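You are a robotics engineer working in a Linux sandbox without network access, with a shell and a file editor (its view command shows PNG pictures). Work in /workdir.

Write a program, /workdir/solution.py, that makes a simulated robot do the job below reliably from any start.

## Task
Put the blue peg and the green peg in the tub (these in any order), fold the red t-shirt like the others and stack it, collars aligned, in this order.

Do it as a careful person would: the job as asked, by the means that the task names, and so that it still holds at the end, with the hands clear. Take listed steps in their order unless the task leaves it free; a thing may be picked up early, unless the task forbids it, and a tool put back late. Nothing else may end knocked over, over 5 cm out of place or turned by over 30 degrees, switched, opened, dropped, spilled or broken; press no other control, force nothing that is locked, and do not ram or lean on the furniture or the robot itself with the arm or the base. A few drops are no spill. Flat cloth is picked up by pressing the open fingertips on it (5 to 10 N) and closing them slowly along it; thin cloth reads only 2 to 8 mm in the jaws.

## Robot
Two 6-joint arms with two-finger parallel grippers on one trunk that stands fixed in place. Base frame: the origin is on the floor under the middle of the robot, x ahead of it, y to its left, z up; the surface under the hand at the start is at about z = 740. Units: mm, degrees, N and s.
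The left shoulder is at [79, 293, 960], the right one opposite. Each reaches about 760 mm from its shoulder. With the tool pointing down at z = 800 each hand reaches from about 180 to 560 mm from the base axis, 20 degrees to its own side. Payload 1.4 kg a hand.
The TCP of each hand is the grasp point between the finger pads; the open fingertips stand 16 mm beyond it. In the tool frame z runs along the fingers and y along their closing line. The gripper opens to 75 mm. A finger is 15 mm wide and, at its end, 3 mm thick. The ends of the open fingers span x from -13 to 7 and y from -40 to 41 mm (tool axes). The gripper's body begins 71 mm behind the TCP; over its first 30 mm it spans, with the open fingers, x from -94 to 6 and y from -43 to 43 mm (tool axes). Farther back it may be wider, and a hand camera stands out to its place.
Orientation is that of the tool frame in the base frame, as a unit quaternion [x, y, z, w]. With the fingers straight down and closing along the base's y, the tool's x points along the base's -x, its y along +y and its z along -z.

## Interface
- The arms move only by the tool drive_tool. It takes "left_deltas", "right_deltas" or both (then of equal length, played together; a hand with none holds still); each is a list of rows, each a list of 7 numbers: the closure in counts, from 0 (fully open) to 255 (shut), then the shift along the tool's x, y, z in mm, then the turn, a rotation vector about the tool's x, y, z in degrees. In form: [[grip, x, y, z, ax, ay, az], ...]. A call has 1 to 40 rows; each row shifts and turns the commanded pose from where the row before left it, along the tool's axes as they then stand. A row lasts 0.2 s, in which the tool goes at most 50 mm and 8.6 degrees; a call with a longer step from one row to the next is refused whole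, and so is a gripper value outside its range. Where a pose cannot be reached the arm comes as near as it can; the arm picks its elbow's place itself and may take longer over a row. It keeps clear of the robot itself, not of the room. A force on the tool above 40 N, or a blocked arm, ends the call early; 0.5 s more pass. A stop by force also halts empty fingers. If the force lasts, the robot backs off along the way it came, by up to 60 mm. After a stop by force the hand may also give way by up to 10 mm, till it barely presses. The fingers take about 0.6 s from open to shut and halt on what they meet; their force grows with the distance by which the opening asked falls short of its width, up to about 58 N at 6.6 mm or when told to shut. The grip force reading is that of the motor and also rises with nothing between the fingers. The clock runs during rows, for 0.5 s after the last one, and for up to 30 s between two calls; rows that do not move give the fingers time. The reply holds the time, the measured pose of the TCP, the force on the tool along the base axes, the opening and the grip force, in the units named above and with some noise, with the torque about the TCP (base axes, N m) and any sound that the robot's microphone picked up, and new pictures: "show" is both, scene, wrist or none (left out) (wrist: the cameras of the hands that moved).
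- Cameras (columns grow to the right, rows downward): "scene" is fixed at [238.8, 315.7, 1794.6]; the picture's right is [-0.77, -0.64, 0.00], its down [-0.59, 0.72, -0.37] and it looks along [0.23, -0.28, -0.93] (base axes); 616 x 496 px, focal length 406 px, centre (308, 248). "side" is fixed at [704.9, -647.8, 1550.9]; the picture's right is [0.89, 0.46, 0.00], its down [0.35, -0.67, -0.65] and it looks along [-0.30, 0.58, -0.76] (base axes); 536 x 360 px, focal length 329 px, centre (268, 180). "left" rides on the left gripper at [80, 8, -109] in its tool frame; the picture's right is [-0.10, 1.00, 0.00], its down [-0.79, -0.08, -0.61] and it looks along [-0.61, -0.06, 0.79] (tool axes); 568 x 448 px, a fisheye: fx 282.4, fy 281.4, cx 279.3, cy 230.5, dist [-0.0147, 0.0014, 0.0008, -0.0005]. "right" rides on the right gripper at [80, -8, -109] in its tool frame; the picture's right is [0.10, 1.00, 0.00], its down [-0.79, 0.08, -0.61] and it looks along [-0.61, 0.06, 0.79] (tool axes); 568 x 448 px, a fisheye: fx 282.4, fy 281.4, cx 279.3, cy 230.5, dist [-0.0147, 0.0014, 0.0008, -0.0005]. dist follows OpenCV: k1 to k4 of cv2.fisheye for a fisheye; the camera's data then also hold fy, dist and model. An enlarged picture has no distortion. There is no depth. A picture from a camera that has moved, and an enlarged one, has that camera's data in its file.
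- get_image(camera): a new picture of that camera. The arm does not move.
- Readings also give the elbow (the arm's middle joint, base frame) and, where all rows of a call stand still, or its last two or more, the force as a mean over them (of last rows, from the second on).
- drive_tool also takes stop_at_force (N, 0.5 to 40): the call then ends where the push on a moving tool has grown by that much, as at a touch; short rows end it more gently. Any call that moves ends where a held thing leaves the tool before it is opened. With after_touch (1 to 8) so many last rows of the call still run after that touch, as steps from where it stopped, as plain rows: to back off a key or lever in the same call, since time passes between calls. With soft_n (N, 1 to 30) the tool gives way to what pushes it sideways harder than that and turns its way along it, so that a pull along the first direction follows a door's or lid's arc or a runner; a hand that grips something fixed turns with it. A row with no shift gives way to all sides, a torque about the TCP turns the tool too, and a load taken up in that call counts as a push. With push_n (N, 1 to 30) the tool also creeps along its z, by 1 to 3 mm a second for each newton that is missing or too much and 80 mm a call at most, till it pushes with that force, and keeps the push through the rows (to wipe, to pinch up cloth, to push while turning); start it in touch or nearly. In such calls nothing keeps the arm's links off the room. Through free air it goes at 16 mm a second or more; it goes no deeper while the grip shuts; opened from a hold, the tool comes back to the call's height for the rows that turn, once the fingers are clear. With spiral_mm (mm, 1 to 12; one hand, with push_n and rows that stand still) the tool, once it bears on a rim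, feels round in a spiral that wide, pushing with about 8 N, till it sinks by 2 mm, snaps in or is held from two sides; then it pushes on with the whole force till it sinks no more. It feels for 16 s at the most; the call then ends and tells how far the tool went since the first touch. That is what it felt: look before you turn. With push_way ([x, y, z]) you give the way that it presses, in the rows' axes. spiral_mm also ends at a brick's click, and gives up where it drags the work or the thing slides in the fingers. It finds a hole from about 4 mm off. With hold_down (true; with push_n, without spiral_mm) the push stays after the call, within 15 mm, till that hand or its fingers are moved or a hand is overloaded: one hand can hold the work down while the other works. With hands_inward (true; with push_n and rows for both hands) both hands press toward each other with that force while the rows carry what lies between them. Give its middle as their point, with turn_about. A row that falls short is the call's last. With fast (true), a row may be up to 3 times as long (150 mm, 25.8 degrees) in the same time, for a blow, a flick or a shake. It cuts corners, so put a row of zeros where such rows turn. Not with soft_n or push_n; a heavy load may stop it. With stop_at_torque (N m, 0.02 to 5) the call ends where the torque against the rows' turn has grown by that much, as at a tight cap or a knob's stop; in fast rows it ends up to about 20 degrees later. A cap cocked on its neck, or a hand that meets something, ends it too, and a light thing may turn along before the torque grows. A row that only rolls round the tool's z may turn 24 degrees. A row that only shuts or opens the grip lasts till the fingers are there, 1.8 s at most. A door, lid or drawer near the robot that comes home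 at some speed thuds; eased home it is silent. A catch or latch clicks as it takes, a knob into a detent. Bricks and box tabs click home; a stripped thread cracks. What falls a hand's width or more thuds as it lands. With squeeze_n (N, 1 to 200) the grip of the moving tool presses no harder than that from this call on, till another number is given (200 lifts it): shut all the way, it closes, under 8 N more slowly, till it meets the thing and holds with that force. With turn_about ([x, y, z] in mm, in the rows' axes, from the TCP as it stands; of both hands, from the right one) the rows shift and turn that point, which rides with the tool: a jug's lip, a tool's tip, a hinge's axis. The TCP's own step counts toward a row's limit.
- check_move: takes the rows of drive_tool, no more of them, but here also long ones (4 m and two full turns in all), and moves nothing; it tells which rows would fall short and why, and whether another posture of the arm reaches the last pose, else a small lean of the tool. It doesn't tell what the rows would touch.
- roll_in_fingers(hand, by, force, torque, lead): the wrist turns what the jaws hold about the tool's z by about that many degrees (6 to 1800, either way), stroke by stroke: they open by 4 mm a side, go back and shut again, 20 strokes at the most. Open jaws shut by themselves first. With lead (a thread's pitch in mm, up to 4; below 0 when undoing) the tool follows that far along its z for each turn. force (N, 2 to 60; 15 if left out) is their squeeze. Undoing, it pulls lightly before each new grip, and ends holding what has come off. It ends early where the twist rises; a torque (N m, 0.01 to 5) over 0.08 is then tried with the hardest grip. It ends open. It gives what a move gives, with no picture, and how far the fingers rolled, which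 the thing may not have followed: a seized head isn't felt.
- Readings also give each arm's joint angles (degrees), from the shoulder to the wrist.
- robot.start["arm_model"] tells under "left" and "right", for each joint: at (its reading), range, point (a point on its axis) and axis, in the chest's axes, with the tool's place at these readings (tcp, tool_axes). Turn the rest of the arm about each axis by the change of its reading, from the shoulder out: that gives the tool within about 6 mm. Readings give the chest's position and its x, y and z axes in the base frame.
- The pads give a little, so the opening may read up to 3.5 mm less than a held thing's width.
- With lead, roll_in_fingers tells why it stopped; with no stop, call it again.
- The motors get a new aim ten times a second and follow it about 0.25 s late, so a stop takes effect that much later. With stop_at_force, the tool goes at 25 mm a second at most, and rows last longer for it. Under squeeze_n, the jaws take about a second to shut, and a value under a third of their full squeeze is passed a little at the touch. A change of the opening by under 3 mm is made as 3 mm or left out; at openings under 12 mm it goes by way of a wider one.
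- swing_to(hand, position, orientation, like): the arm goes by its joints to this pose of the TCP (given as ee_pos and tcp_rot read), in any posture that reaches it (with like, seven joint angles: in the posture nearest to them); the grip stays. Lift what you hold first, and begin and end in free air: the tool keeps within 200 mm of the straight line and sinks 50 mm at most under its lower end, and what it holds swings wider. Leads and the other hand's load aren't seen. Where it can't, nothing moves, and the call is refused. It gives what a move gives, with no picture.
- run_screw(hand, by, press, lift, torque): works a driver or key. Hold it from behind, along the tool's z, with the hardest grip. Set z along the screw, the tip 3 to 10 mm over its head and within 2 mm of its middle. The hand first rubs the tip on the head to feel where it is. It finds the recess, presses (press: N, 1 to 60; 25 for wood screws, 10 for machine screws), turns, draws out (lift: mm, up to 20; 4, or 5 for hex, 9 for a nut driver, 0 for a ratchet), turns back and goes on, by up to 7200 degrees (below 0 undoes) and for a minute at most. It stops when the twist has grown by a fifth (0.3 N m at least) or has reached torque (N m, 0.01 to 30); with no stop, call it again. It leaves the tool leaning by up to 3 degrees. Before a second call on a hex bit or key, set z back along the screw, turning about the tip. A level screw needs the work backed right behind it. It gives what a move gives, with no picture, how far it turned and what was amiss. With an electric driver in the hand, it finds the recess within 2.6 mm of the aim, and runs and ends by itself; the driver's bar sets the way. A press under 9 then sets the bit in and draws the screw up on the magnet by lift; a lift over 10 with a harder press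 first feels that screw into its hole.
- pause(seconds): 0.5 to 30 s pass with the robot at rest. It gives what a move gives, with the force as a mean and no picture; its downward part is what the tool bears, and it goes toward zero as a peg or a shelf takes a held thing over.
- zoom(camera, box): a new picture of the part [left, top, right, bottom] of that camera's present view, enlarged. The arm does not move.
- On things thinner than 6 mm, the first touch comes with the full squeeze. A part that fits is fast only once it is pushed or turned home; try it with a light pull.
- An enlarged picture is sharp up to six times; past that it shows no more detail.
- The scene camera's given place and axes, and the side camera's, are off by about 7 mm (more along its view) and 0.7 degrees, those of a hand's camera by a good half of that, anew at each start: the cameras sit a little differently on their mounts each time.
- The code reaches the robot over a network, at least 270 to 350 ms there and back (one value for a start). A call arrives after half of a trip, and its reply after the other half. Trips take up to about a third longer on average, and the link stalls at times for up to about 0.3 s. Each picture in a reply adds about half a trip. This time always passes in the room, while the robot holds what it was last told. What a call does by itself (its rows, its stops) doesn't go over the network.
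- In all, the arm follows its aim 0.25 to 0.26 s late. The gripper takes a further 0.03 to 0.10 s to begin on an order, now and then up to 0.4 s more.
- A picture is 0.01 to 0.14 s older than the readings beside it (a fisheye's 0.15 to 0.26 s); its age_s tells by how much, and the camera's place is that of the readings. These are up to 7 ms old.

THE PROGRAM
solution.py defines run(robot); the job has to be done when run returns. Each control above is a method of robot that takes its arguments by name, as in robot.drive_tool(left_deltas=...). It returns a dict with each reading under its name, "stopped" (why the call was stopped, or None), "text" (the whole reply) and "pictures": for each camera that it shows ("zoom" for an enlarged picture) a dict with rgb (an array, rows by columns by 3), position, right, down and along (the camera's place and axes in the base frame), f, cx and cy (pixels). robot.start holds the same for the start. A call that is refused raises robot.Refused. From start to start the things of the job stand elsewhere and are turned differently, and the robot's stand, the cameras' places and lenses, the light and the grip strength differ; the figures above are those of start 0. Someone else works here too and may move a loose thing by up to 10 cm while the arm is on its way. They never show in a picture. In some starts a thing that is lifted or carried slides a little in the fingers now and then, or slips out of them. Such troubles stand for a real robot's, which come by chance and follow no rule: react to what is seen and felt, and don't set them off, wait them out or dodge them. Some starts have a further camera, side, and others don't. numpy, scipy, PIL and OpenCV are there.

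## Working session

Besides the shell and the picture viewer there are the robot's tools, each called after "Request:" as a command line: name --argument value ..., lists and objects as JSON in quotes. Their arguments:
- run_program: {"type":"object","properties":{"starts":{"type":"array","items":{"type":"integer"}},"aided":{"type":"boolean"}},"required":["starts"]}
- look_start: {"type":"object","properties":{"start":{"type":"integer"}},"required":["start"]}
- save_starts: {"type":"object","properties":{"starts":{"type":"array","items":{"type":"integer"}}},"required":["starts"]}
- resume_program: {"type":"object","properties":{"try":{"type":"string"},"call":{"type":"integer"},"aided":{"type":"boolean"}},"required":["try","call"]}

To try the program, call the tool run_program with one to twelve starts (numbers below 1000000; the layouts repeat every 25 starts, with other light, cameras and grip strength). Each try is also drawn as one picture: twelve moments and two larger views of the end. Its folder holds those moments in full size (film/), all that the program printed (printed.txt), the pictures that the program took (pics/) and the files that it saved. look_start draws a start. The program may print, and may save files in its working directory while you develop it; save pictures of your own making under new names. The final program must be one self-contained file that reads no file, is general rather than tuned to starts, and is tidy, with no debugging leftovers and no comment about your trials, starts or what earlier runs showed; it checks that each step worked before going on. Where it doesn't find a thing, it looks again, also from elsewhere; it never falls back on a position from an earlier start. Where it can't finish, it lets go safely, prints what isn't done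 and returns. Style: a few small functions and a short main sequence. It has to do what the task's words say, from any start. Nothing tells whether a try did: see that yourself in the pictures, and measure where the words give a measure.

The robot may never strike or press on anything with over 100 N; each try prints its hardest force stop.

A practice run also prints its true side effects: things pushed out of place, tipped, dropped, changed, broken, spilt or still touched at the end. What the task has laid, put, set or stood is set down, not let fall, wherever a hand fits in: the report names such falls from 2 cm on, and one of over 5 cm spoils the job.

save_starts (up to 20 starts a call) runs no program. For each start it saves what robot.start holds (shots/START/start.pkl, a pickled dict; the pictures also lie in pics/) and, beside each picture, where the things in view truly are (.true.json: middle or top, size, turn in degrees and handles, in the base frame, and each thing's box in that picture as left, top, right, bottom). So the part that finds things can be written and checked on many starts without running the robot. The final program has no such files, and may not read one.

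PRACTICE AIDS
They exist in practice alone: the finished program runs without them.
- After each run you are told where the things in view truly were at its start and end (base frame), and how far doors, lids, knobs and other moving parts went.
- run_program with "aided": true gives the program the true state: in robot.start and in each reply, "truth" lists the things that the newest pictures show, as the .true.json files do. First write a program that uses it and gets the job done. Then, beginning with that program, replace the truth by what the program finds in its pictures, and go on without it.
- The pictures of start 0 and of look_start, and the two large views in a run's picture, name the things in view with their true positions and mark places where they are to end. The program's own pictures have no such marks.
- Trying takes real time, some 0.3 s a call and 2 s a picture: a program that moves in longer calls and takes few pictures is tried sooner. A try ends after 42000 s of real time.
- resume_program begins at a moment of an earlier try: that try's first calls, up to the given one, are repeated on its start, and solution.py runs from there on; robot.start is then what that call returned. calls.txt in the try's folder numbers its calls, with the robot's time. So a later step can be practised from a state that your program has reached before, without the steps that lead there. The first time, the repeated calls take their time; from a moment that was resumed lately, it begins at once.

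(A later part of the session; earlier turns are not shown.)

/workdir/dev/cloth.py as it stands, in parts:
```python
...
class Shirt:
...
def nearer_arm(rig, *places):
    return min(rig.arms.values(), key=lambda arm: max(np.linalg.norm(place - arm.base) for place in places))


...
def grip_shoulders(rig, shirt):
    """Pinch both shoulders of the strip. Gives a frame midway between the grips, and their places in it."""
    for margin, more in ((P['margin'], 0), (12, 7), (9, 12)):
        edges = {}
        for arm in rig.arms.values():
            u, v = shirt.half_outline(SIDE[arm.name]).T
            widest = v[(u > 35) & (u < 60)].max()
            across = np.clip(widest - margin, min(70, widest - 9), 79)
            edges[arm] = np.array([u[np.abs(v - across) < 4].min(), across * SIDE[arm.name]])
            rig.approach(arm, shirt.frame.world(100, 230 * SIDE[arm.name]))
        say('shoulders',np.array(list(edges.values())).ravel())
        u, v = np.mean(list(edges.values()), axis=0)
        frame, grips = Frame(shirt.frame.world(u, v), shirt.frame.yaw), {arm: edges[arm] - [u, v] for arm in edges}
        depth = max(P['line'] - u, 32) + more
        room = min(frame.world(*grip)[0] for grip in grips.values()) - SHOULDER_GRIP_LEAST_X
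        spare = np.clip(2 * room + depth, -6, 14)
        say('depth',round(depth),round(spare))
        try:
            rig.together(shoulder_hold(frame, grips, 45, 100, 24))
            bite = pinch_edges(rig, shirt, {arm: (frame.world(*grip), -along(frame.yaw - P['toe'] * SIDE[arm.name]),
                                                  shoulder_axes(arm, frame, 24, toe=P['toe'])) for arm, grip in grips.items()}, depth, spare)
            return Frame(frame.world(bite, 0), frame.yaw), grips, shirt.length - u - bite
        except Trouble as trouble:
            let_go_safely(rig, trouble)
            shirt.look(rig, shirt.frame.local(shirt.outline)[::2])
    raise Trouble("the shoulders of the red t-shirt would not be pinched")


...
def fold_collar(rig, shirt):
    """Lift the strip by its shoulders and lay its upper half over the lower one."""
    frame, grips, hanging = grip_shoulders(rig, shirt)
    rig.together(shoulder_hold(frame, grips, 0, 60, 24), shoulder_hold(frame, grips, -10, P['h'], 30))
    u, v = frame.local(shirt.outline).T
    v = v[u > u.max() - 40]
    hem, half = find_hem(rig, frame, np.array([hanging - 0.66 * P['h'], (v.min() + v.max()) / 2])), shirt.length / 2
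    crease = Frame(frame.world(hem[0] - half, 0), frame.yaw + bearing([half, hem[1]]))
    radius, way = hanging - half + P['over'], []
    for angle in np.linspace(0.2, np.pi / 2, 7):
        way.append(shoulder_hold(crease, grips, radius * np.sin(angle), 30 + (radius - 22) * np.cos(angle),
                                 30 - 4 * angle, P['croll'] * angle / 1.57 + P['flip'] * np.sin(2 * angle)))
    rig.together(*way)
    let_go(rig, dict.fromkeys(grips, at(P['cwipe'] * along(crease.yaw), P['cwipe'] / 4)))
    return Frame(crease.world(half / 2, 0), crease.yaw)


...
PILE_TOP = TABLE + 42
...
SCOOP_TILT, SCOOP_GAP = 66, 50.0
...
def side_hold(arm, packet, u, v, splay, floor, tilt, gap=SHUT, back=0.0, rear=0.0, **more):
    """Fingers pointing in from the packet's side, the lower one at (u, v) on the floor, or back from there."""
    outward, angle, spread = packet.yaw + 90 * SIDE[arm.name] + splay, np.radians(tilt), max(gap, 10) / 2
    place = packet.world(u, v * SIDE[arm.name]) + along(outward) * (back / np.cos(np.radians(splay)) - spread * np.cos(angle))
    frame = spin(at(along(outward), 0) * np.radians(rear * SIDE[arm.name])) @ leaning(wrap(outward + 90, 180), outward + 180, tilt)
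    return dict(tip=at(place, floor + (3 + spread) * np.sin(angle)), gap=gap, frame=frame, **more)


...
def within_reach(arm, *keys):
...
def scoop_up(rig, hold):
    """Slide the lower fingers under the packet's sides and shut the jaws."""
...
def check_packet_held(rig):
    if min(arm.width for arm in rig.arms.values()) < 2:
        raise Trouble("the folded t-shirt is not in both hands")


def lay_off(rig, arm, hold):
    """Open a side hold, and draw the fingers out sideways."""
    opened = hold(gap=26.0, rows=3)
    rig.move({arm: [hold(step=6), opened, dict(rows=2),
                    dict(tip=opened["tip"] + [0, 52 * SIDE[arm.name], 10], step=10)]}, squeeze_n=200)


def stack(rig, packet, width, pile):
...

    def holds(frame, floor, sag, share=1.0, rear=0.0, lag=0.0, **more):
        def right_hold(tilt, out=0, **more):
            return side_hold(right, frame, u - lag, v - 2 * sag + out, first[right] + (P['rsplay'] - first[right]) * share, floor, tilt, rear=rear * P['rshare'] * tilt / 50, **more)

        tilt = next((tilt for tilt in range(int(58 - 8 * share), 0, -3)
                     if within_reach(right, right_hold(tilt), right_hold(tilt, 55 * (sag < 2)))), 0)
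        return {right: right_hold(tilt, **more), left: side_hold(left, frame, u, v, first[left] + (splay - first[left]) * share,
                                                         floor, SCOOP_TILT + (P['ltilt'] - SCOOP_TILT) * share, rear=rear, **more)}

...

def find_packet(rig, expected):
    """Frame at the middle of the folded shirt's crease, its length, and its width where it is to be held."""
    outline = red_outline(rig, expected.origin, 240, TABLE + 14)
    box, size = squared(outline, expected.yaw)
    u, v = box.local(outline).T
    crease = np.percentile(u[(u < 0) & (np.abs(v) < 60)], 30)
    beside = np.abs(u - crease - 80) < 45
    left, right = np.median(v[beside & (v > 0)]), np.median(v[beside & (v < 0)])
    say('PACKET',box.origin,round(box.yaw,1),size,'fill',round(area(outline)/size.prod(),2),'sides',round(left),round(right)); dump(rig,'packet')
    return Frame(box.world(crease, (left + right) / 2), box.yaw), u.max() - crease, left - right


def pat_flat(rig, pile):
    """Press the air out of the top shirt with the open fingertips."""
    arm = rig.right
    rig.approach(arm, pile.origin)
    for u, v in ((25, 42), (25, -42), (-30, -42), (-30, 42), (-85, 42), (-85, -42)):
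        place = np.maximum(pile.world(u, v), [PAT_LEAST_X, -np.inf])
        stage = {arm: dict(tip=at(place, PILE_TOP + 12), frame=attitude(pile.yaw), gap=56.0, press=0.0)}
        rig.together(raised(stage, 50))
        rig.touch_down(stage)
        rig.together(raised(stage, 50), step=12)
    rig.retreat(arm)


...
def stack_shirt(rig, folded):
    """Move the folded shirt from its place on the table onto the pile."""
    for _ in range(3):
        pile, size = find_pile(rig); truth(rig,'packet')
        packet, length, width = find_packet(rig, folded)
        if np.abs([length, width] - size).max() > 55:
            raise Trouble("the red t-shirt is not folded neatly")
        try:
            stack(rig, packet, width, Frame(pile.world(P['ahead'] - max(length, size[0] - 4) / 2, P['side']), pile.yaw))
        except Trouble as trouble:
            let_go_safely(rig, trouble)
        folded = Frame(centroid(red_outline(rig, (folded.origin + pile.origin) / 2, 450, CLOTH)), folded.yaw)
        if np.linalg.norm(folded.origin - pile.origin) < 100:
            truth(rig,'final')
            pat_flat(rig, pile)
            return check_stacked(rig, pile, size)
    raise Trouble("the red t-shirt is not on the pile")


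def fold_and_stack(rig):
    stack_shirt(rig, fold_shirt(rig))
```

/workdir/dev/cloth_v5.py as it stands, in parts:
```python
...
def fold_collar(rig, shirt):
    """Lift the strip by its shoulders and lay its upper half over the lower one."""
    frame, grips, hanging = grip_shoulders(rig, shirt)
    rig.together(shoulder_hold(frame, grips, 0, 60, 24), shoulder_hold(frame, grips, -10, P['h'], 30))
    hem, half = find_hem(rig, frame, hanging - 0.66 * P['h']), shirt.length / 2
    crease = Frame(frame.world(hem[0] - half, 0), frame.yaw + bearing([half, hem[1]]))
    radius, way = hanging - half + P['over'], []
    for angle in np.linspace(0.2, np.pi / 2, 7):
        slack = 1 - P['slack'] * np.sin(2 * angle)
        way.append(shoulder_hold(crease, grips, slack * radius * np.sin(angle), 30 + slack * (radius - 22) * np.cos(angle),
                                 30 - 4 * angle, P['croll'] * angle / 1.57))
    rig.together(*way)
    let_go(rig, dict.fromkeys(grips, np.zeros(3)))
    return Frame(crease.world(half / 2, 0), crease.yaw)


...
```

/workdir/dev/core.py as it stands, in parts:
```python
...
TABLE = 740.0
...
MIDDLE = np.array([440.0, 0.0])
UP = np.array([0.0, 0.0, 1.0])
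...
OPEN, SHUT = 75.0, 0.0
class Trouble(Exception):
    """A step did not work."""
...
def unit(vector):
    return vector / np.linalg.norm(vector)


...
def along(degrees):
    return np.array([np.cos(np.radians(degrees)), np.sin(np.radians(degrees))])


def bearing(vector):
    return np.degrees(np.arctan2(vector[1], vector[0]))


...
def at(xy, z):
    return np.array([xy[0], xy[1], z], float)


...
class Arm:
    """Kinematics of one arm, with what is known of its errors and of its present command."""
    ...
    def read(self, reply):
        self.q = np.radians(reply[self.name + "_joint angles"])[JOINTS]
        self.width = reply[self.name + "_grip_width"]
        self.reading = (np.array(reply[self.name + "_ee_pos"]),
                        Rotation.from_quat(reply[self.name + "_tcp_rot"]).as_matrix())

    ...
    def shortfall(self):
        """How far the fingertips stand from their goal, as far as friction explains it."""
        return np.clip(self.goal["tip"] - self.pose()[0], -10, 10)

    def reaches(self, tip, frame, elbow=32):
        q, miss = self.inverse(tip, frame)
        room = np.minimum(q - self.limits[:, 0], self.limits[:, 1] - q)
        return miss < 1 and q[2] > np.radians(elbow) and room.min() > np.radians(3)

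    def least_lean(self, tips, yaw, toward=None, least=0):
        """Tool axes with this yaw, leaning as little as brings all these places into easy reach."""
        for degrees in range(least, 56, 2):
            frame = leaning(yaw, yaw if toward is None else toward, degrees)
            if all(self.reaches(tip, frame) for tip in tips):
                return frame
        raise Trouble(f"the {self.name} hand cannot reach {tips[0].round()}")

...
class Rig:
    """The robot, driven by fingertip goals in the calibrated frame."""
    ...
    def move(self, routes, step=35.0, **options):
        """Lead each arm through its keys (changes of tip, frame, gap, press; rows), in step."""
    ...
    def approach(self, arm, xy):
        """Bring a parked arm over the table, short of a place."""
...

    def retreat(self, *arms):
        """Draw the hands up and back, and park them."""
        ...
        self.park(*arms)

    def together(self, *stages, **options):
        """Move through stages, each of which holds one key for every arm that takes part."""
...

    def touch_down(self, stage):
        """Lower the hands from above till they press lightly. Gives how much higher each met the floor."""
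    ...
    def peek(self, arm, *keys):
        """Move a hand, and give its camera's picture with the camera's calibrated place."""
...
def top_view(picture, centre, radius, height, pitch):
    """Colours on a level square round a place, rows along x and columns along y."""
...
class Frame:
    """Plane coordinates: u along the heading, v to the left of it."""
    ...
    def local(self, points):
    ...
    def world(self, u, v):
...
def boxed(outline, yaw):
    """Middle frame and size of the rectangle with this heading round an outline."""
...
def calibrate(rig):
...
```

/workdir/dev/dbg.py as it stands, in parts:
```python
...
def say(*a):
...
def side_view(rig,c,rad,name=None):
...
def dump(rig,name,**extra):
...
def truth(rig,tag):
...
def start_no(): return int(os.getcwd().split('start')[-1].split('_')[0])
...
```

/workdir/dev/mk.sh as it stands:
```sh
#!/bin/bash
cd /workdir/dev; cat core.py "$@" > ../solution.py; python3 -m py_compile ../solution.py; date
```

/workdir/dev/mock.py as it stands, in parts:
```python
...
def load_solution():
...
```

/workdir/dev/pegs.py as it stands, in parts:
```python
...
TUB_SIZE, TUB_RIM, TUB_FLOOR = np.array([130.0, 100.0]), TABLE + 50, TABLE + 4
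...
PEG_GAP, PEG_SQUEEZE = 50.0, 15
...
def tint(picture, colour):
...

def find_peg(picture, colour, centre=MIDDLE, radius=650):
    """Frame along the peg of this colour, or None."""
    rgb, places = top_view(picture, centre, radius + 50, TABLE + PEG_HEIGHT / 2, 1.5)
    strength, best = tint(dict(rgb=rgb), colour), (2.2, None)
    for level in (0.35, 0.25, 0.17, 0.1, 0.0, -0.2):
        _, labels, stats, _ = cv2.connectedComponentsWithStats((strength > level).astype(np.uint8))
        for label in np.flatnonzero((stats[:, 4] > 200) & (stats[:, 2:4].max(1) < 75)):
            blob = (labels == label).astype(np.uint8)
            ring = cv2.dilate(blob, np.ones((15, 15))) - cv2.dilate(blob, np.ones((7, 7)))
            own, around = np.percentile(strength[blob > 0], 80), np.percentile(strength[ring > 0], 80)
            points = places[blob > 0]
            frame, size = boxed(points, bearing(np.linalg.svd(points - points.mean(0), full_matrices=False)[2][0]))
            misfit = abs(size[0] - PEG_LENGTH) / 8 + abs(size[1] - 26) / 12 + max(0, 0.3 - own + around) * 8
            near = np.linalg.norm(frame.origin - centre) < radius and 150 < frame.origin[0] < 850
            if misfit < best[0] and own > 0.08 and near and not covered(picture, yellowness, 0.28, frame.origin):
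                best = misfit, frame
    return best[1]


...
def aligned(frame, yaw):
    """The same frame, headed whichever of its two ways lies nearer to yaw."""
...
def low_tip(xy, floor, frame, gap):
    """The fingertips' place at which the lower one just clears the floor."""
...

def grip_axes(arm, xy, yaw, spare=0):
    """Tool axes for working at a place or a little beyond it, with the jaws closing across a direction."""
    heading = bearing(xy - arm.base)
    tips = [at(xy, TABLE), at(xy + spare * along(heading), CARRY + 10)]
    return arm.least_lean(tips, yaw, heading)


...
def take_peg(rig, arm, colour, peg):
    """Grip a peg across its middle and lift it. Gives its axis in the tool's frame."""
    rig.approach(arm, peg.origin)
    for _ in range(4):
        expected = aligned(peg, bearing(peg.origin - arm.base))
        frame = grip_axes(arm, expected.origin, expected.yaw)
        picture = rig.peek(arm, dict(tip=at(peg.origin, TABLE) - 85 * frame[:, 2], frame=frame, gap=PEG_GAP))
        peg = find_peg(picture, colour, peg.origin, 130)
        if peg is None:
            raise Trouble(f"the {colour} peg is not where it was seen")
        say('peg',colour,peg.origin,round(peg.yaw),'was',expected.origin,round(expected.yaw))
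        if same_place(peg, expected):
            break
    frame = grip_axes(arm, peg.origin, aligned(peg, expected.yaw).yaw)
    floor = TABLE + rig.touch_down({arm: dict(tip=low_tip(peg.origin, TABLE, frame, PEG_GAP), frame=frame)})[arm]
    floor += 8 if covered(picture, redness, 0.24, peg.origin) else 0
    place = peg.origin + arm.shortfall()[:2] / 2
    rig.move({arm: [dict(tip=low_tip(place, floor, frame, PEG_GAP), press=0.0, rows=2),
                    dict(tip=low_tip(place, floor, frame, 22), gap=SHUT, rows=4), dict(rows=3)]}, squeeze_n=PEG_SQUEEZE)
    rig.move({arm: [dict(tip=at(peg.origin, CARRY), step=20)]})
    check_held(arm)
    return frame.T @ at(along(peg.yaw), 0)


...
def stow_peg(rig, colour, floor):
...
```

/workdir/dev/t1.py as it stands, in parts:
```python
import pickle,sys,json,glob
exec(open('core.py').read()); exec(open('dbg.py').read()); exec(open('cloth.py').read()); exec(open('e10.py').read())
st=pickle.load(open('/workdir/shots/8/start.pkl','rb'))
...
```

```bash
cd /workdir/dev; cat > r2.py <<'E'
import mock,json,numpy as np,cv2
S=mock.load_solution()
def load(f):
    p=json.load(open(f+'.json')); p={k:(np.array(v) if isinstance(v,list) else v) for k,v in p.items()}; p['rgb']=cv2.imread(f+'.png')[:,:,::-1].copy(); return p
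ims=[]
for n,c in ((66,(617,439)),(79,(669,461)),(91,(692,456)),(103,(708,441)),(112,(708,441))):
    p=load(f'/workdir/runs/025_start179/pics/{n:03d}_left')
    if n==66: print([k for k in p])
    f=S.find_peg(p,'green',np.array(c),130); print(n,p['position'],f and (f.origin,f.yaw))
    rgb,places=S.top_view(p,np.array(c),180,747.5,1.5); st=S.tint(dict(rgb=rgb),'green')
    for level in (.35,.25,.17,.1):
        _,labels,stats,_=cv2.connectedComponentsWithStats((st>level).astype(np.uint8))
        for l in np.flatnonzero(stats[1:,4]>200)+1:
            pts=places[labels==l]; fr,size=S.boxed(pts,S.bearing(np.linalg.svd(pts-pts.mean(0),full_matrices=False)[2][0])); print('   ',level,fr.origin,round(fr.yaw),size)
    ims.append(rgb[::-1,::-1,::-1])
cv2.imwrite('/workdir/m0.png',np.hstack(ims))
E
python3 r2.py
```

```text
['position', 'right', 'down', 'along', 'f', 'cx', 'cy', 'fy', 'dist', 'model', 'age_s', 'rgb']
66 [540.4 341.4 934.1] (array([635.9, 439.7]), np.float64(83.40217191112147))
    0.35 [635.9 439.7] 83 [84.7 23.5]
    0.25 [636.7 440. ] 82 [90. 28.]
    0.17 [636.9 440.4] 82 [92.1 28.6]
    0.1 [491.6 585.5] -9 [104.5  69.7]
    0.1 [637.  440.2] 82 [94.2 31. ]
    0.1 [712.8 583.7] 51 [102.3  48. ]
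79 [556.9 353.3 907.3] (array([694.5, 463.3]), np.float64(81.87025373017619))
    0.35 [694.5 463.3] 82 [91.  29.5]
    0.25 [695.3 463.4] 82 [97.  33.9]
    0.17 [696.  463.8] 81 [98.9 35.1]
    0.1 [532.4 584.1] -29 [125.7  87.2]
    0.1 [695.7 464.3] 81 [99.6 36.9]
    0.1 [748.2 593.4] 45 [150.5  88. ]
91 [550.4 354.8 884.8] None
    0.35 [721.9 456.8] -113 [100.3  31.7]
    0.25 [723.3 457.2] -114 [105.2  35.7]
    0.17 [723.8 457.7] -114 [107.9  36.8]
    0.1 [582.5 578.8] -13 [148.3  72.2]
    0.1 [724.3 458.1] -114 [109.1  37.6]
    0.1 [757.8 590.2] 112 [ 89.3 104.7]
103 [538.6 353.6 856.5] None
    0.35 [745.8 447.7] 51 [112.9  33.2]
    0.25 [747.4 447.4] 50 [121.8  36.5]
    0.17 [748.1 447.5] 50 [125.   38.5]
    0.1 [566.5 564.5] -11 [81.8 27.2]
    0.1 [748.8 448.1] 49 [127.1  40.4]
112 [536.  354.1 856.6] None
    0.35 [746.  447.5] 51 [113.1  32.9]
    0.25 [747.2 447.7] 50 [121.7  37. ]
    0.17 [748.  448.2] 50 [124.  39.]
    0.1 [568.2 566.1] -11 [85.  28.2]
    0.1 [748.  448.3] 49 [126.3  40.3]
```

View /workdir/m0.png

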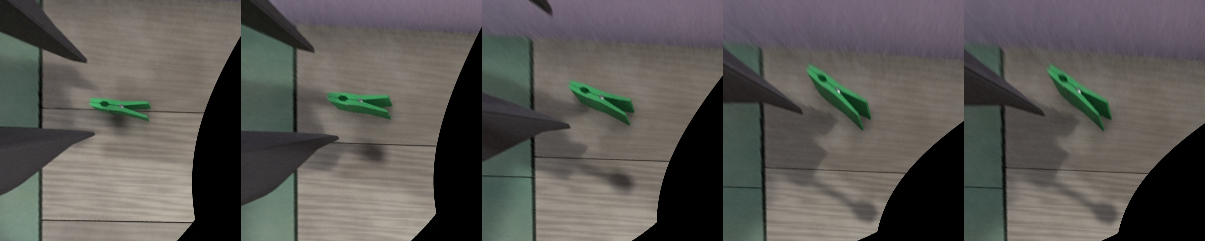

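```bash
cd /workdir/dev; cat > r3.py <<'E'
import glob,re,numpy as np
rows=[]
for d in sorted(glob.glob('/workdir/runs/02[345]_*'),key=lambda d:(int(d.split('start')[1])%25,d)):
    L=[l[8:].strip() for l in open(d+'/log.txt')]; N=lambda s:[float(x) for x in re.findall(r'-?\d+\.?\d*',s)]
    sh=[N(l) for l in L if l.startswith('SHIRT')][-1]; hy=sh[1]+sh[3]*np.sin(np.radians(sh[2])); first=-1 if hy>0 else 1
    looks=[N(l) for l in L if l.startswith('LOOK')]; hems=[l for l in L if l.startswith(('hem left','hem right'))]
    if len(looks)!=4 or len(hems)!=2: print(d[-12:],'odd',len(looks)); continue
    W=lambda k,s:np.array(looks[k][3:11] if s>0 else looks[k][11:19]).astype(int)
    s=f"{d.split('start')[1]} x{sh[0]:.0f} yaw{sh[2]:5.1f} hy{hy:4.0f} 1st{'L' if first>0 else 'R'}"
    for k,side in ((0,first),(1,-first)):
        h=hems[k]; z=N(h); s+=f" | {h.split()[1][0]} {np.degrees(np.arccos(-z[2])):2.0f}>{np.degrees(np.arccos(-z[5])):2.0f} {W(2*k,side)[6]:3d} {W(2*k+1,side)[6]:3d} {W(3,side)[6]:3d} u160 {W(2*k+1,side)[2]:3d} sh {W(2*k+1,side)[0]:3d}>{W(3,side)[0]}"
    print(s)
E
python3 r3.py
```

```text
125 x216 yaw -0.8 hy   8 1stR | r 26>37  87  84  77 u160  84 sh  92>84 | l 26>37  61  59  59 u160  84 sh  92>92
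150 x212 yaw -0.4 hy  13 1stR | r 26>37  68  68  64 u160  80 sh  94>93 | l 26>26  89  88  88 u160  88 sh  79>79
025_start175 odd 5
126 x208 yaw  4.4 hy -19 1stL | l 26>37 108 106 105 u160  94 sh  87>84 | r 26>26  84  82  82 u160  82 sh  82>82
151 x208 yaw  3.4 hy -25 1stL | l 26>37  92  85  83 u160  84 sh  79>77 | r  0>26  70  71  71 u160  82 sh  86>86
176 x210 yaw  4.4 hy -19 1stL | l 26>37 105 103 100 u160  88 sh  93>83 | r 26>26  87  80  80 u160  87 sh  90>90
127 x217 yaw  8.2 hy  16 1stR | r 26>26 101 101  97 u160  92 sh  90>86 | l  0>26  88  85  85 u160  81 sh  82>82
152 x213 yaw  7.6 hy  21 1stR | r 26>37  97 101  99 u160  88 sh  79>72 | l  0>26  82  79  79 u160  86 sh  98>98
177 x213 yaw  8.4 hy  23 1stR | r 26>26 105 103 101 u160  89 sh  87>82 | l  0>26  88  84  84 u160  87 sh  82>82
128 x221 yaw  4.0 hy  -5 1stL | l 26>37  83  83  82 u160  90 sh  99>92 | r 26>37  90  78  78 u160  81 sh  90>90
153 x219 yaw  4.0 hy  -5 1stL | l 26>37  76  76  75 u160  85 sh  91>85 | r 26>37  91  89  89 u160  87 sh  93>93
178 x221 yaw  3.8 hy -11 1stL | l 26>37  91  88  82 u160  84 sh  85>81 | r 26>26  92  91  91 u160  88 sh  91>91
129 x196 yaw  5.6 hy 123 1stR | l 46>46  65  66  65 u160  89 sh  90>84 | l  0> 0  88  70  70 u160  82 sh  92>92
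154 x194 yaw  5.2 hy 116 1stR | l 46>46  69  70  67 u160  91 sh  94>92 | l  0> 0  80  80  80 u160  82 sh  87>87
179 x196 yaw  5.0 hy 120 1stR | l 46>46  80  81  78 u160  90 sh  90>86 | l  0>26  82  80  80 u160  84 sh  93>93
130 x197 yaw  5.2 hy 121 1stR | l 46>46  62  61  60 u160  88 sh  93>83 | l  0>26  93  90  90 u160  81 sh  94>94
155 x193 yaw  4.8 hy 118 1stR | l 46>46  65  65  61 u160  89 sh  85>82 | l  0>26  97  97  97 u160  87 sh  89>89
180 x196 yaw  5.0 hy 122 1stR | l 46>46  62  63  61 u160  85 sh  91>87 | l  0>26  82  83  83 u160  83 sh  92>92
131 x210 yaw  1.2 hy  27 1stR | r 26>37  79  77  74 u160  86 sh  90>83 | l 26>26  92  91  91 u160  80 sh  91>91
156 x211 yaw  1.4 hy  26 1stR | r 26>37  88  83  79 u160  87 sh  98>91 | l  0>26  91  88  88 u160  83 sh  93>93
181 x212 yaw  1.6 hy  26 1stR | r 26>37  82  77  73 u160  86 sh  94>86 | l 26>26  89  87  87 u160  83 sh  92>92
132 x209 yaw  2.4 hy  59 1stR | r 26>37 109 108 103 u160  93 sh  91>86 | l  0>26  86  84  84 u160  83 sh  89>89
157 x207 yaw  2.6 hy  62 1stR | r 26>37  91  91  89 u160  87 sh  88>83 | l  0>26  87  83  83 u160  84 sh  94>94
182 x206 yaw  3.4 hy  63 1stR | r 26>37  94  94  93 u160  92 sh  89>85 | l  0>26  85  82  82 u160  85 sh  80>80
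133 x212 yaw  4.0 hy  16 1stR | r 26>26  82  83  80 u160  86 sh  82>81 | l  0>26  90  72  72 u160  80 sh  85>85
158 x211 yaw  3.8 hy  14 1stR | r 26>26  72  72  69 u160  83 sh  93>89 | l 26>37  92  93  93 u160  87 sh  92>92
183 x207 yaw  3.8 hy  14 1stR | r 26>26  82  81  80 u160  90 sh  90>84 | l  0>26  80  79  79 u160  82 sh  93>93
159 x209 yaw -1.4 hy   2 1stR | r  0>26  75  75  71 u160  78 sh  95>86 | l 26>26  82  81  81 u160  84 sh  95>95
184 x209 yaw -1.0 hy   4 1stR | r  0>26  80  80  78 u160  84 sh  90>78 | l 26>26  84  84  84 u160  85 sh  91>91
135 x215 yaw  6.0 hy  31 1stR | r 26>37  70  70  66 u160  85 sh  93>85 | l 26>37  83  81  81 u160  83 sh  94>94
160 x216 yaw  6.6 hy  37 1stR | r 26>37  68  70  67 u160  85 sh  94>87 | l  0>26  82  83  83 u160  80 sh  92>92
185 x216 yaw  6.6 hy  34 1stR | r 26>37  75  74  69 u160  88 sh  89>84 | l  0>26  75  81  81 u160  85 sh  92>92
136 x212 yaw  2.2 hy  42 1stR | r 26>37  89  90  87 u160  90 sh  93>87 | l 26>26  89  87  87 u160  82 sh  89>89
137 x201 yaw  1.0 hy -74 1stL | l 26>37 105  98  96 u160  96 sh  89>86 | r  0>26  89  82  82 u160  82 sh  87>87
162 x198 yaw  0.2 hy -76 1stL | l 26>37 107 105 101 u160  90 sh  95>90 | r  0>26  87  86  86 u160  85 sh  92>92
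025_start187 odd 5
```

```bash
cd /workdir/dev; python3 sheet.py 6 300 '025_*/packet.png' '023_*/packet.png'
```

```text
24
```

View /workdir/m0.png

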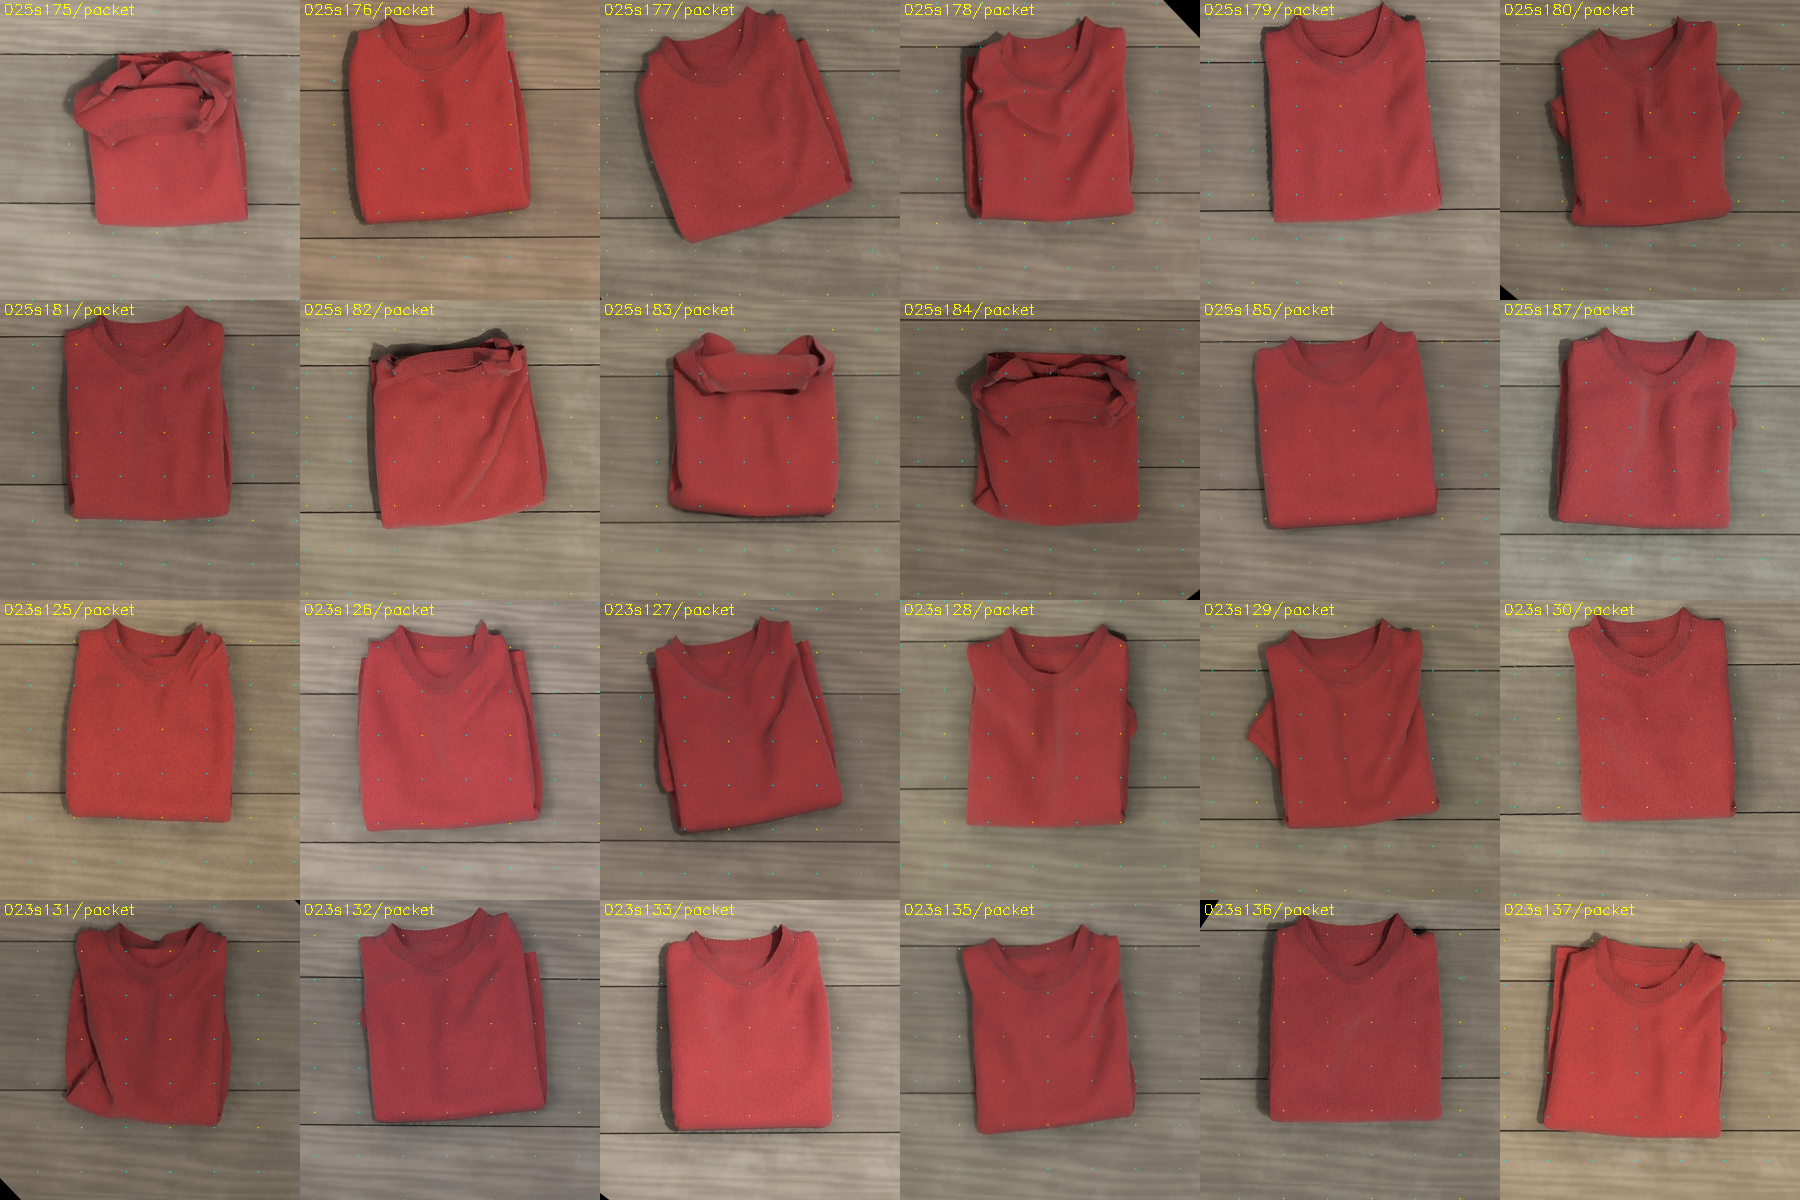

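```bash
cd /workdir/dev; ls ../runs/025_start176 | tr '\n' ' '; cat > r4.py <<'E'
import glob,re,numpy as np
N=lambda s:[float(x) for x in re.findall(r'-?\d+\.?\d*',s)]
n=0
for d in sorted(glob.glob('/workdir/runs/0[012][0-9]_*')):
    try: L=[l[8:].strip() for l in open(d+'/log.txt')]
    except: continue
    out=[]
    for l in L:
        if l.startswith(('peg blue','peg green','TUB')) and 'was' in l:
            z=N(l)
            if np.hypot(z[0]-z[3],z[1]-z[4])>25: out.append(l[:9]+' %d'%np.hypot(z[0]-z[3],z[1]-z[4]))
        if l.startswith('TROUBLE'): out.append(l[8:45])
    p=np.array([N(l)[:2] for l in L if l.startswith('PILE [')])
    if len(p)>1: n+=1
    if len(p)>1 and np.ptp(p,axis=0).max()>8: out.append('pile %s'%np.ptp(p,axis=0))
    if out and d[-14:].split('_')[0][-3:]>='016': print(d[14:],out[:5])
print(n)
E
python3 r4.py
```

```text
calls.txt film film.png final.png lag.txt log.txt o00.png o01.png o02.png o03.png o04.png o05.png o07.png packet.png pics printed.txt solution.py state_cal.txt state_final.txt state_o00.txt state_o01.txt state_o02.txt state_o03.txt state_o04.txt state_o05.txt state_o07.txt state_packet.txt 017_start0 ['the peg is not in the jaws', 'the right hand cannot reach [ 478. -1', 'the right hand cannot reach [ 479. -1', 'the right hand cannot reach [ 478. -1', 'the right hand cannot reach [ 480. -1']
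017_start26 ['the right hand cannot reach [452. -89', 'the right hand cannot reach [450. -80', 'the right hand cannot reach [458. -94']
017_start34 ['the green peg is not where it was see', 'the green peg is not where it was see', 'the green peg is not where it was see']
017_start61 ['the right hand cannot reach [ 715. -3']
017_start78 ['the green peg is not where it was see', 'the green peg is not where it was see', 'the green peg is not where it was see', 'the green peg is not where it was see', 'the green peg is not where it was see']
023_start130 ['the right hand cannot reach [ 574. -2', 'the right hand cannot reach [ 572. -2']
023_start132 ['the right hand cannot reach [ 575. -3']
023_start135 ['it found no way there; nothing moved']
023_start137 ['the peg is not in the jaws', 'the right hand cannot reach [ 644. -4', 'the right hand cannot reach [ 642. -3']
024_start150 ['the right hand cannot reach [ 619. -3']
024_start151 ['the peg is not in the jaws']
024_start152 ['it found no way there; nothing moved']
024_start158 ['it found no way there; nothing moved']
024_start159 ['the peg is not in the jaws']
025_start175 ['the cloth would not be pinched']
025_start179 ['the peg is not in the jaws', 'the peg is not in the jaws', 'the peg is not in the jaws', 'the green peg is not where it was see', 'the green peg is not where it was see']
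025_start181 ['the peg is not in the jaws']
70
```

```bash
cd /workdir/runs; for s in 023_start137 024_start151 024_start159 025_start181; do echo == $s; grep -B6 -A2 -m1 "TROUBLE the peg" $s/log.txt | cut -c9-150 | sed 's/rot \[[^]]*\]//'; grep -A12 -m1 "TROUBLE the peg" $s/log.txt | grep -m1 "\] peg" | cut -c9-; done
```

```text
== 023_start137
tub 0.6294108
  54.8 take_peg l goal [472.4 261.2 825. ] off [-0.9 -2.7 -0.9]  F [-1.4 -0.5  0.9] w 48.9 
peg blue [468.7 261.1] 59 was [472.4 261.2] 59
  57.2 touch_down l goal [468.7 261.1 742. ] off [-4.5  0.4 -5.5]  F [ 1.1 -1.2  6.7] w 48.9 
  62.0 take_peg l goal [471.  260.9 736.5] off [-1.   0.   1.2]  F [-3.3 -0.2  1.8] w 0.0 
  63.9 take_peg l goal [468.7 261.1 820. ] off [ 0.2 -0.5 -1.6]  F [-0.5 -0.4 -2.1] w 0.0 
TROUBLE the peg is not in the jaws
  65.7 let_go_safely l goal [468.7 261.1 820. ] off [-1.6 -0.2 -0.3]  F [ 0.6 -0.3 -2.2] w 34.2 
  66.9 let_go_safely l goal [468.7 261.1 885. ] off [ 7.  -0.9  4.9]  F [-0.9 -0.1 -1.5] w 34.2 
peg blue [538.9 256. ] 59 was [544.  255.8] 59
== 024_start151
tub 0.6784593
  54.2 take_peg l goal [606.2 301.3 817.7] off [-0.2  2.3 -2.8]  F [-5.3  0.6 -0.3] w 49.9 
peg blue [642.8 301.7] -40 was [640.8 301.3] -38
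  56.7 touch_down l goal [642.8 301.7 750.9] off [-5.  -1.1 -7.2]  F [3.8 0.  7.6] w 49.6 
  62.0 take_peg l goal [645.3 302.3 740.2] off [ 5.5 -1.4  4.1]  F [-3.4 -0.1  1.8] w 0.0 
  63.9 take_peg l goal [642.8 301.7 820. ] off [ 2.3 -0.7 -1.5]  F [ 0.2 -0.1 -3.1] w 0.0 
TROUBLE the peg is not in the jaws
  66.2 let_go_safely l goal [642.8 301.7 820. ] off [-2.  -0.8 -1.9]  F [ 2.5  0.2 -2. ] w 34.1 
  67.5 let_go_safely l goal [622.8 301.7 885. ] off [ 5.3 -0.8 10.3]  F [-1.2 -0.2 -0.4] w 34.1 
peg blue [561.5 328.1] -36 was [562.6 329.7] -36
== 024_start159
tub 0.7417475
 120.0 take_peg l goal [425.8 370.  825. ] off [-0.  -0.7 -2.4]  F [ 4.1  0.3 -0.5] w 49.0 
peg green [432.6 373.3] 85 was [425.8 370. ] 85
 122.5 touch_down l goal [432.6 373.3 742. ] off [-3.7 -1.2 -4.9]  F [ 0.4 -0.7  7.2] w 48.8 
 127.6 take_peg l goal [434.4 373.9 737.1] off [-2.7 -1.6  0.5]  F [-3.8 -1.3  2.3] w 0.0 
 129.5 take_peg l goal [432.6 373.3 820. ] off [ 0.7 -0.5 -0.8]  F [-0.8  0.  -3.3] w 0.0 
TROUBLE the peg is not in the jaws
 131.4 let_go_safely l goal [432.6 373.3 820. ] off [-2.8 -1.9  0.4]  F [-0.4 -1.3 -3.4] w 34.5 
 132.7 let_go_safely l goal [432.6 373.3 885. ] off [5.  0.4 3.3]  F [ 0.  -0.6 -1.6] w 34.5 
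peg green [485.7 342.7] 86 was [478.3 339.2] 86
== 025_start181
tub 0.6887504
  52.4 take_peg l goal [425.1 323.8 825. ] off [-0.1 -2.6 -0.4]  F [-0.9 -0.7  1.8] w 49.9 
peg blue [428.1 325.1] 7 was [425.1 323.8] 7
  54.8 touch_down l goal [428.1 325.1 742. ] off [-2.2 -2.2 -3. ]  F [ 1.8 -0.5  7.7] w 49.9 
  59.8 take_peg l goal [429.3 326.2 739. ] off [ 0.4 -0.6  1.6]  F [-5.8 -0.3  2.3] w 0.0 
  61.6 take_peg l goal [428.1 325.1 820. ] off [ 1.6 -0.1 -1. ]  F [-0.4 -0.8 -1.6] w 0.0 
TROUBLE the peg is not in the jaws
  63.5 let_go_safely l goal [428.1 325.1 820. ] off [-0.9 -0.4 -0.1]  F [-0.1 -0.4 -2.4] w 34.3 
  64.7 let_go_safely l goal [428.1 325.1 885. ] off [8.1 0.3 2.7]  F [ 0.   0.4 -1.5] w 34.3 
peg blue [526.6 332.3] 6 was [521.7 330.5] 7
```

```bash
cd /workdir/dev; cp cloth.py cloth_v6.py; cp pegs.py pegs_v6.py; python3 - <<'E'
s=open('pegs.py').read()
def rep(a,b):
    global s
    assert s.count(a)==1,a
    s=s.replace(a,b)
rep('def find_peg(picture, colour, centre=MIDDLE, radius=650):','def find_peg(picture, colour, centre=MIDDLE, radius=650, tolerance=2.2):')
rep('colour), (2.2, None)','colour), (tolerance, None)')
rep('''def grip_axes(arm, xy, yaw, spare=0):''','''def grip_axes(arm, xy, yaw, spare=0, veer=0):''')
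rep('''    return arm.least_lean(tips, yaw, heading)
''','''    return arm.least_lean(tips, yaw, heading + veer)


def peg_axes(arm, peg):
    """Tool axes and opening for a peg. Far out the jaws stay level, and turn a crosswise peg as they close."""
    across, choices = peg.yaw - bearing(peg.origin - arm.base), []
    for turn, veer in product(across * np.array([0, 0.2, 0.4]), repeat=2):
        with suppress(Trouble):
            frame = grip_axes(arm, peg.origin, peg.yaw - turn, veer=veer)
            choices.append((abs(frame[2, 1]) + frame[2, 2] / 2 + abs(turn) / 250, frame, PEG_GAP + abs(turn) / 2))
    if not choices:
        raise Trouble(f"the {arm.name} hand cannot reach the peg")
    return min(choices, key=lambda choice: choice[0])[1:]
''')
rep('''        frame = grip_axes(arm, expected.origin, expected.yaw)
        picture = rig.peek(arm, dict(tip=at(peg.origin, TABLE) - 85 * frame[:, 2], frame=frame, gap=PEG_GAP))
        peg = find_peg(picture, colour, peg.origin, 130)
''','''        frame, gap = peg_axes(arm, expected)
        above = at(peg.origin, TABLE + 300 * (1 + frame[2, 2])) - 85 * frame[:, 2]
        picture = rig.peek(arm, dict(tip=above, frame=frame, gap=gap))
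        peg = find_peg(picture, colour, peg.origin, 130, 3.2)
''')
rep('''    frame = grip_axes(arm, peg.origin, aligned(peg, expected.yaw).yaw)
    floor = TABLE + rig.touch_down({arm: dict(tip=low_tip(peg.origin, TABLE, frame, PEG_GAP), frame=frame)})[arm]
''','''    frame, gap = peg_axes(arm, aligned(peg, expected.yaw))
    say('pegaxes',np.degrees([np.arccos(-frame[2,2]),np.arcsin(frame[2,1])]),gap)
    floor = TABLE + rig.touch_down({arm: dict(tip=low_tip(peg.origin, TABLE, frame, gap), frame=frame, gap=gap)})[arm]
''')
rep('low_tip(place, floor, frame, PEG_GAP)','low_tip(place, floor, frame, gap)')
rep('return frame.T @ at(along(peg.yaw), 0)','return frame.T @ unit(np.cross(frame[:, 1], UP))')
open('pegs.py','w').write(s)
s=open('cloth.py').read()
rep("min(70, widest - 9), 79)","min(70, widest - 9), P['across'])")
rep("P['croll'] * angle / 1.57 + P['flip'] * np.sin(2 * angle)","P['croll'] * angle / 1.57")
rep("dict.fromkeys(grips, at(P['cwipe'] * along(crease.yaw), P['cwipe'] / 4))","dict.fromkeys(grips, np.zeros(3))")
a=s.index("    def holds(frame, floor"); b=s.index("def find_packet")
s=s[:a]+'''    def holds(frame, floor, sag, share=1.0, rear=0.0, stretch=0.0, **more):
        def right_hold(tilt, out=0):
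            return side_hold(right, frame, u, v - 2 * sag + out, first[right] + (P['rsplay'] - first[right]) * share,
                             floor, tilt, rear=rear * P['rshare'] * tilt / 50, **more)

        tilt = next((tilt for tilt in range(int(58 - 8 * share), 0, -3)
                     if within_reach(right, right_hold(tilt), right_hold(tilt, 55 * (sag < 2)))), 0)
        return {right: right_hold(tilt),
                left: side_hold(left, frame, u, v, first[left] + (splay - first[left]) * share + 15 * stretch, floor,
                                SCOOP_TILT + (P['ltilt'] - SCOOP_TILT) * share + 10 * stretch, rear=rear, **more)}

    def between(a, b, share):
        return Frame(a.origin + (b.origin - a.origin) * share, a.yaw + (b.yaw - a.yaw) * share)

    high, rear, sag = PILE_TOP + P['H'] - u, P['rear'], P['sag']
    overs = ((Frame(target.world(ahead, aside), target.yaw), stretch)
             for ahead in range(int(P['sweep'] - u - pile.local(target.origin)[0]), 0, -10)
             for aside in range(0, ahead + 30, 10) for stretch in (0, 0.5, 1))
    over, stretch = next(((frame, stretch) for frame, stretch in overs if within_reach(
        left, side_hold(left, frame, u, v, splay + 15 * stretch, high, P['ltilt'] + 10 * stretch, rear=rear))), (target, 0))
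    say('PLAN over',target.local(over.origin),stretch)
    scoop_up(rig, lambda arm, *more, **named: side_hold(arm, packet, u, v, first[arm], *more, **named))
    rig.together(holds(Frame(packet.world(0, -sag), packet.yaw), high - 45, sag, 0, step=12),
                 *[holds(between(packet, over, share), high, sag, share, rear * share, stretch * share ** 3, step=25)
                   for share in (0.25, 0.5, 0.75, 1)])
    check_packet_held(rig)
    rig.together(holds(between(over, target, 0.1), high - 25, sag, rear=rear, stretch=stretch, step=12),
                 holds(between(over, target, 0.75), PILE_TOP + P['low'] + 5, sag, rear=rear, stretch=stretch / 2, step=10),
                 holds(target, PILE_TOP + P['low'], sag, rear=rear, step=10),
                 holds(target, PILE_TOP + 22, P['loose'], rear=rear / 3, step=6))
    for arm, frame in ((left, target), (right, goal)):
        lift = P['lift'] * np.linalg.norm(frame.origin - target.origin)
        rig.move({arm: [holds(between(target, frame, share), PILE_TOP + 20 + height, P['loose'], step=6)[arm]
                        for share, height in ((0.2, lift), (0.85, lift), (1, 0))]})
        floor = PILE_TOP + 8 + arm.shortfall()[2]
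        lay_off(rig, arm, lambda **more: holds(frame, floor, P['loose'], **more)[arm])
    rig.retreat(left, right)


'''+s[b:]
rep('''def pat_flat(''','''def brush_collar(rig, packet, length):
    """Stroke a collar end that has flopped back forward again."""
    start, end = (at(packet.world(u, 0), TABLE + P['brush']) for u in (length - 105, length + 45))
    arm = nearer_arm(rig, start[:2], end[:2])
    frame = arm.least_lean([start, end, end + 50 * UP], packet.yaw)
    rig.approach(arm, start[:2])
    rig.move({arm: [dict(tip=start + 60 * UP, frame=frame, gap=OPEN), dict(tip=start, step=12), dict(tip=end, step=10),
                    dict(tip=end + 50 * UP, step=15)]})
    rig.retreat(arm)


def pat_flat(''')
rep('''        if np.abs([length, width] - size).max() > 55:''','''        if length < size[0] - 12:
            say('BRUSH'); os.rename('packet.png','packet0.png')
            brush_collar(rig, packet, length); truth(rig,'packet')
            packet, length, width = find_packet(rig, folded)
        if np.abs([length, width] - size).max() > 55:''')
open('cloth.py','w').write(s)
E
cat > e20.py <<'E'

P=dict(spress=3.,back=54,more=0,wipe=45,wdir=90,wrise=8,rise=55,short1=13,short2=7,margin=15,spread=6,h=275,over=38,croll=-10,toe=10,
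       depth=37,ltilt=74,H=230,low=35,sag=2,sweep=180,loose=1,side=-6,g=75,rear=25,rshare=.6,rsplay=-25,share=0.3,sbite=42,swipe=55,ahead=4,
       line=52,across=76,lift=.5,brush=18)
F=dict(line=72,spread=10)
VARIANTS={0:dict(),1:dict(),2:dict(),3:dict(F),4:dict(),5:dict(),6:dict(),7:dict(F,brush=23),8:dict(),9:dict(),10:dict(F),11:dict(F,brush=14),12:dict()}
def experiment(robot):
    rig=Rig(robot); P.update(VARIANTS[start_no()%25]); say(VARIANTS[start_no()%25])
    say('fit',calibrate(rig)); dump(rig,'cal'); truth(rig,'start')
    try:
        stow_peg(rig,'blue',TUB_FLOOR); stow_peg(rig,'green',TUB_FLOOR+12)
    except Trouble as t: say('PEGFAIL',t)
    try: fold_and_stack(rig)
    finally:
        side_view(rig,[320,-410],220); truth(rig,'final')
E
./mk.sh dbg.py pegs.py cloth.py e20.py
cat > r5.py <<'E'
import mock,pickle,numpy as np,time
S=mock.load_solution(); st=pickle.load(open('/workdir/shots/6/start.pkl','rb')); L=S.Arm('left',st)
for r in (200,450,500,540,585,630,670,700):
    row=''
    for rel in (0,-30,50,-70,88):
        p=S.Frame(L.base+r*S.along(10),10+rel); t=time.time()
        try:
            f,g=S.peg_axes(L,p); above=S.at(p.origin,740+300*(1+f[2,2]))-85*f[:,2]
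            row+=' | lean %2.0f tilt %3.0f d%2.0f cam%3.0f %s'%(np.degrees(np.arccos(-f[2,2])),np.degrees(np.arcsin(f[2,1])),2*(g-50),(f@[80,0,-125])[2],'' if L.reaches(above,f,elbow=22) else 'X')
        except S.Trouble: row+=' | none'
    print(r,row,'%.1fs'%(time.time()-t))
E
python3 r5.py; (for n in 0 1 4 6 8 9 12; do python3 mock.py 'PLAN |FAILED' $n > /tmp/mk$n.txt & done; wait; cat /tmp/mk{0,1,4,6,8,9,12}.txt | tr '\n' ' ' | sed 's/==/\n==/g')
```

```text
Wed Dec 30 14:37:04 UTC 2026
200  | lean  0 tilt   0 d 0 cam125  | lean  0 tilt   0 d 0 cam125  | lean  0 tilt   0 d 0 cam125  | lean  0 tilt   0 d 0 cam125  | lean  0 tilt   0 d 0 cam125  0.0s
450  | lean  0 tilt   0 d 0 cam125  | lean  0 tilt   0 d 0 cam125  | lean  0 tilt   0 d 0 cam125  | lean  0 tilt   0 d 0 cam125  | lean  0 tilt   0 d 0 cam125  0.0s
500  | lean  8 tilt   0 d 0 cam113  | lean  6 tilt   2 d 0 cam116  | lean  4 tilt  -2 d 0 cam120  | lean  2 tilt   1 d 0 cam123  | lean  0 tilt   0 d 0 cam125  0.1s
540  | lean 16 tilt   0 d 0 cam 98  | lean 16 tilt   2 d12 cam 98  | lean 14 tilt  -7 d 0 cam105  | lean 12 tilt   8 d 0 cam110  | lean  8 tilt  -6 d 0 cam117  0.2s
585  | lean 26 tilt   0 d 0 cam 77  | lean 26 tilt   3 d12 cam 77  | lean 26 tilt  -4 d20 cam 78  | lean 26 tilt   6 d28 cam 78  | lean 20 tilt -16 d 0 cam101  0.5s
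630  | lean 36 tilt   0 d 0 cam 54  | lean 36 tilt   4 d12 cam 54  | lean 36 tilt  -6 d20 cam 55  | lean 38 tilt   9 d28 cam 51  | lean 40 tilt -11 d35 cam 47  0.7s
670  | lean 46 tilt   0 d 0 cam 29  | lean 46 tilt   4 d12 cam 30  | lean 46 tilt  -7 d20 cam 30  | lean 48 tilt  10 d28 cam 26  | lean 50 tilt -13 d35 cam 22  1.0s
700  | lean 52 tilt   0 d 0 cam 14  | lean 54 tilt   5 d12 cam  9  | lean 54 tilt  -8 d20 cam 10  | lean 54 tilt  22 d14 cam 16  | lean 52 tilt -27 d35 cam 25  1.2s

== 0     PLAN 75 0 0 0    PLAN first 0 -25    PLAN over [105.   0.] 0.5 
== 1     PLAN 75 0 8 -10    PLAN first -10 -25    PLAN over [100.  -0.] 1 
== 4     PLAN 75 0 8 -20    PLAN first -20 -25    PLAN over [100.   0.] 0 
== 6     PLAN 75 0 0 35    PLAN first 25 -25    PLAN over [105.  70.] 1 
== 8     PLAN 75 0 24 -20    PLAN first -20 -25    PLAN over [91. -0.] 0.5 
== 9     PLAN 75 0 0 5    PLAN first 5 -25    PLAN over [105.   0.] 1 
== 12     PLAN 75 10 56 -30    PLAN first -25 -25    PLAN over [63. -0.] 0.5 
```

```bash
cd /workdir/dev; sed -i 's/2:dict(),3:dict(F)/2:dict(F,brush=14),3:dict(F)/' e20.py; ./mk.sh dbg.py pegs.py cloth.py e20.py; grep -n "^VARIANTS" ../solution.py
```

```text
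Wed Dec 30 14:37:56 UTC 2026
1343:VARIANTS={0:dict(),1:dict(),2:dict(F,brush=14),3:dict(F),4:dict(),5:dict(),6:dict(),7:dict(F,brush=23),8:dict(),9:dict(),10:dict(F),11:dict(F,brush=14),12:dict()}
```

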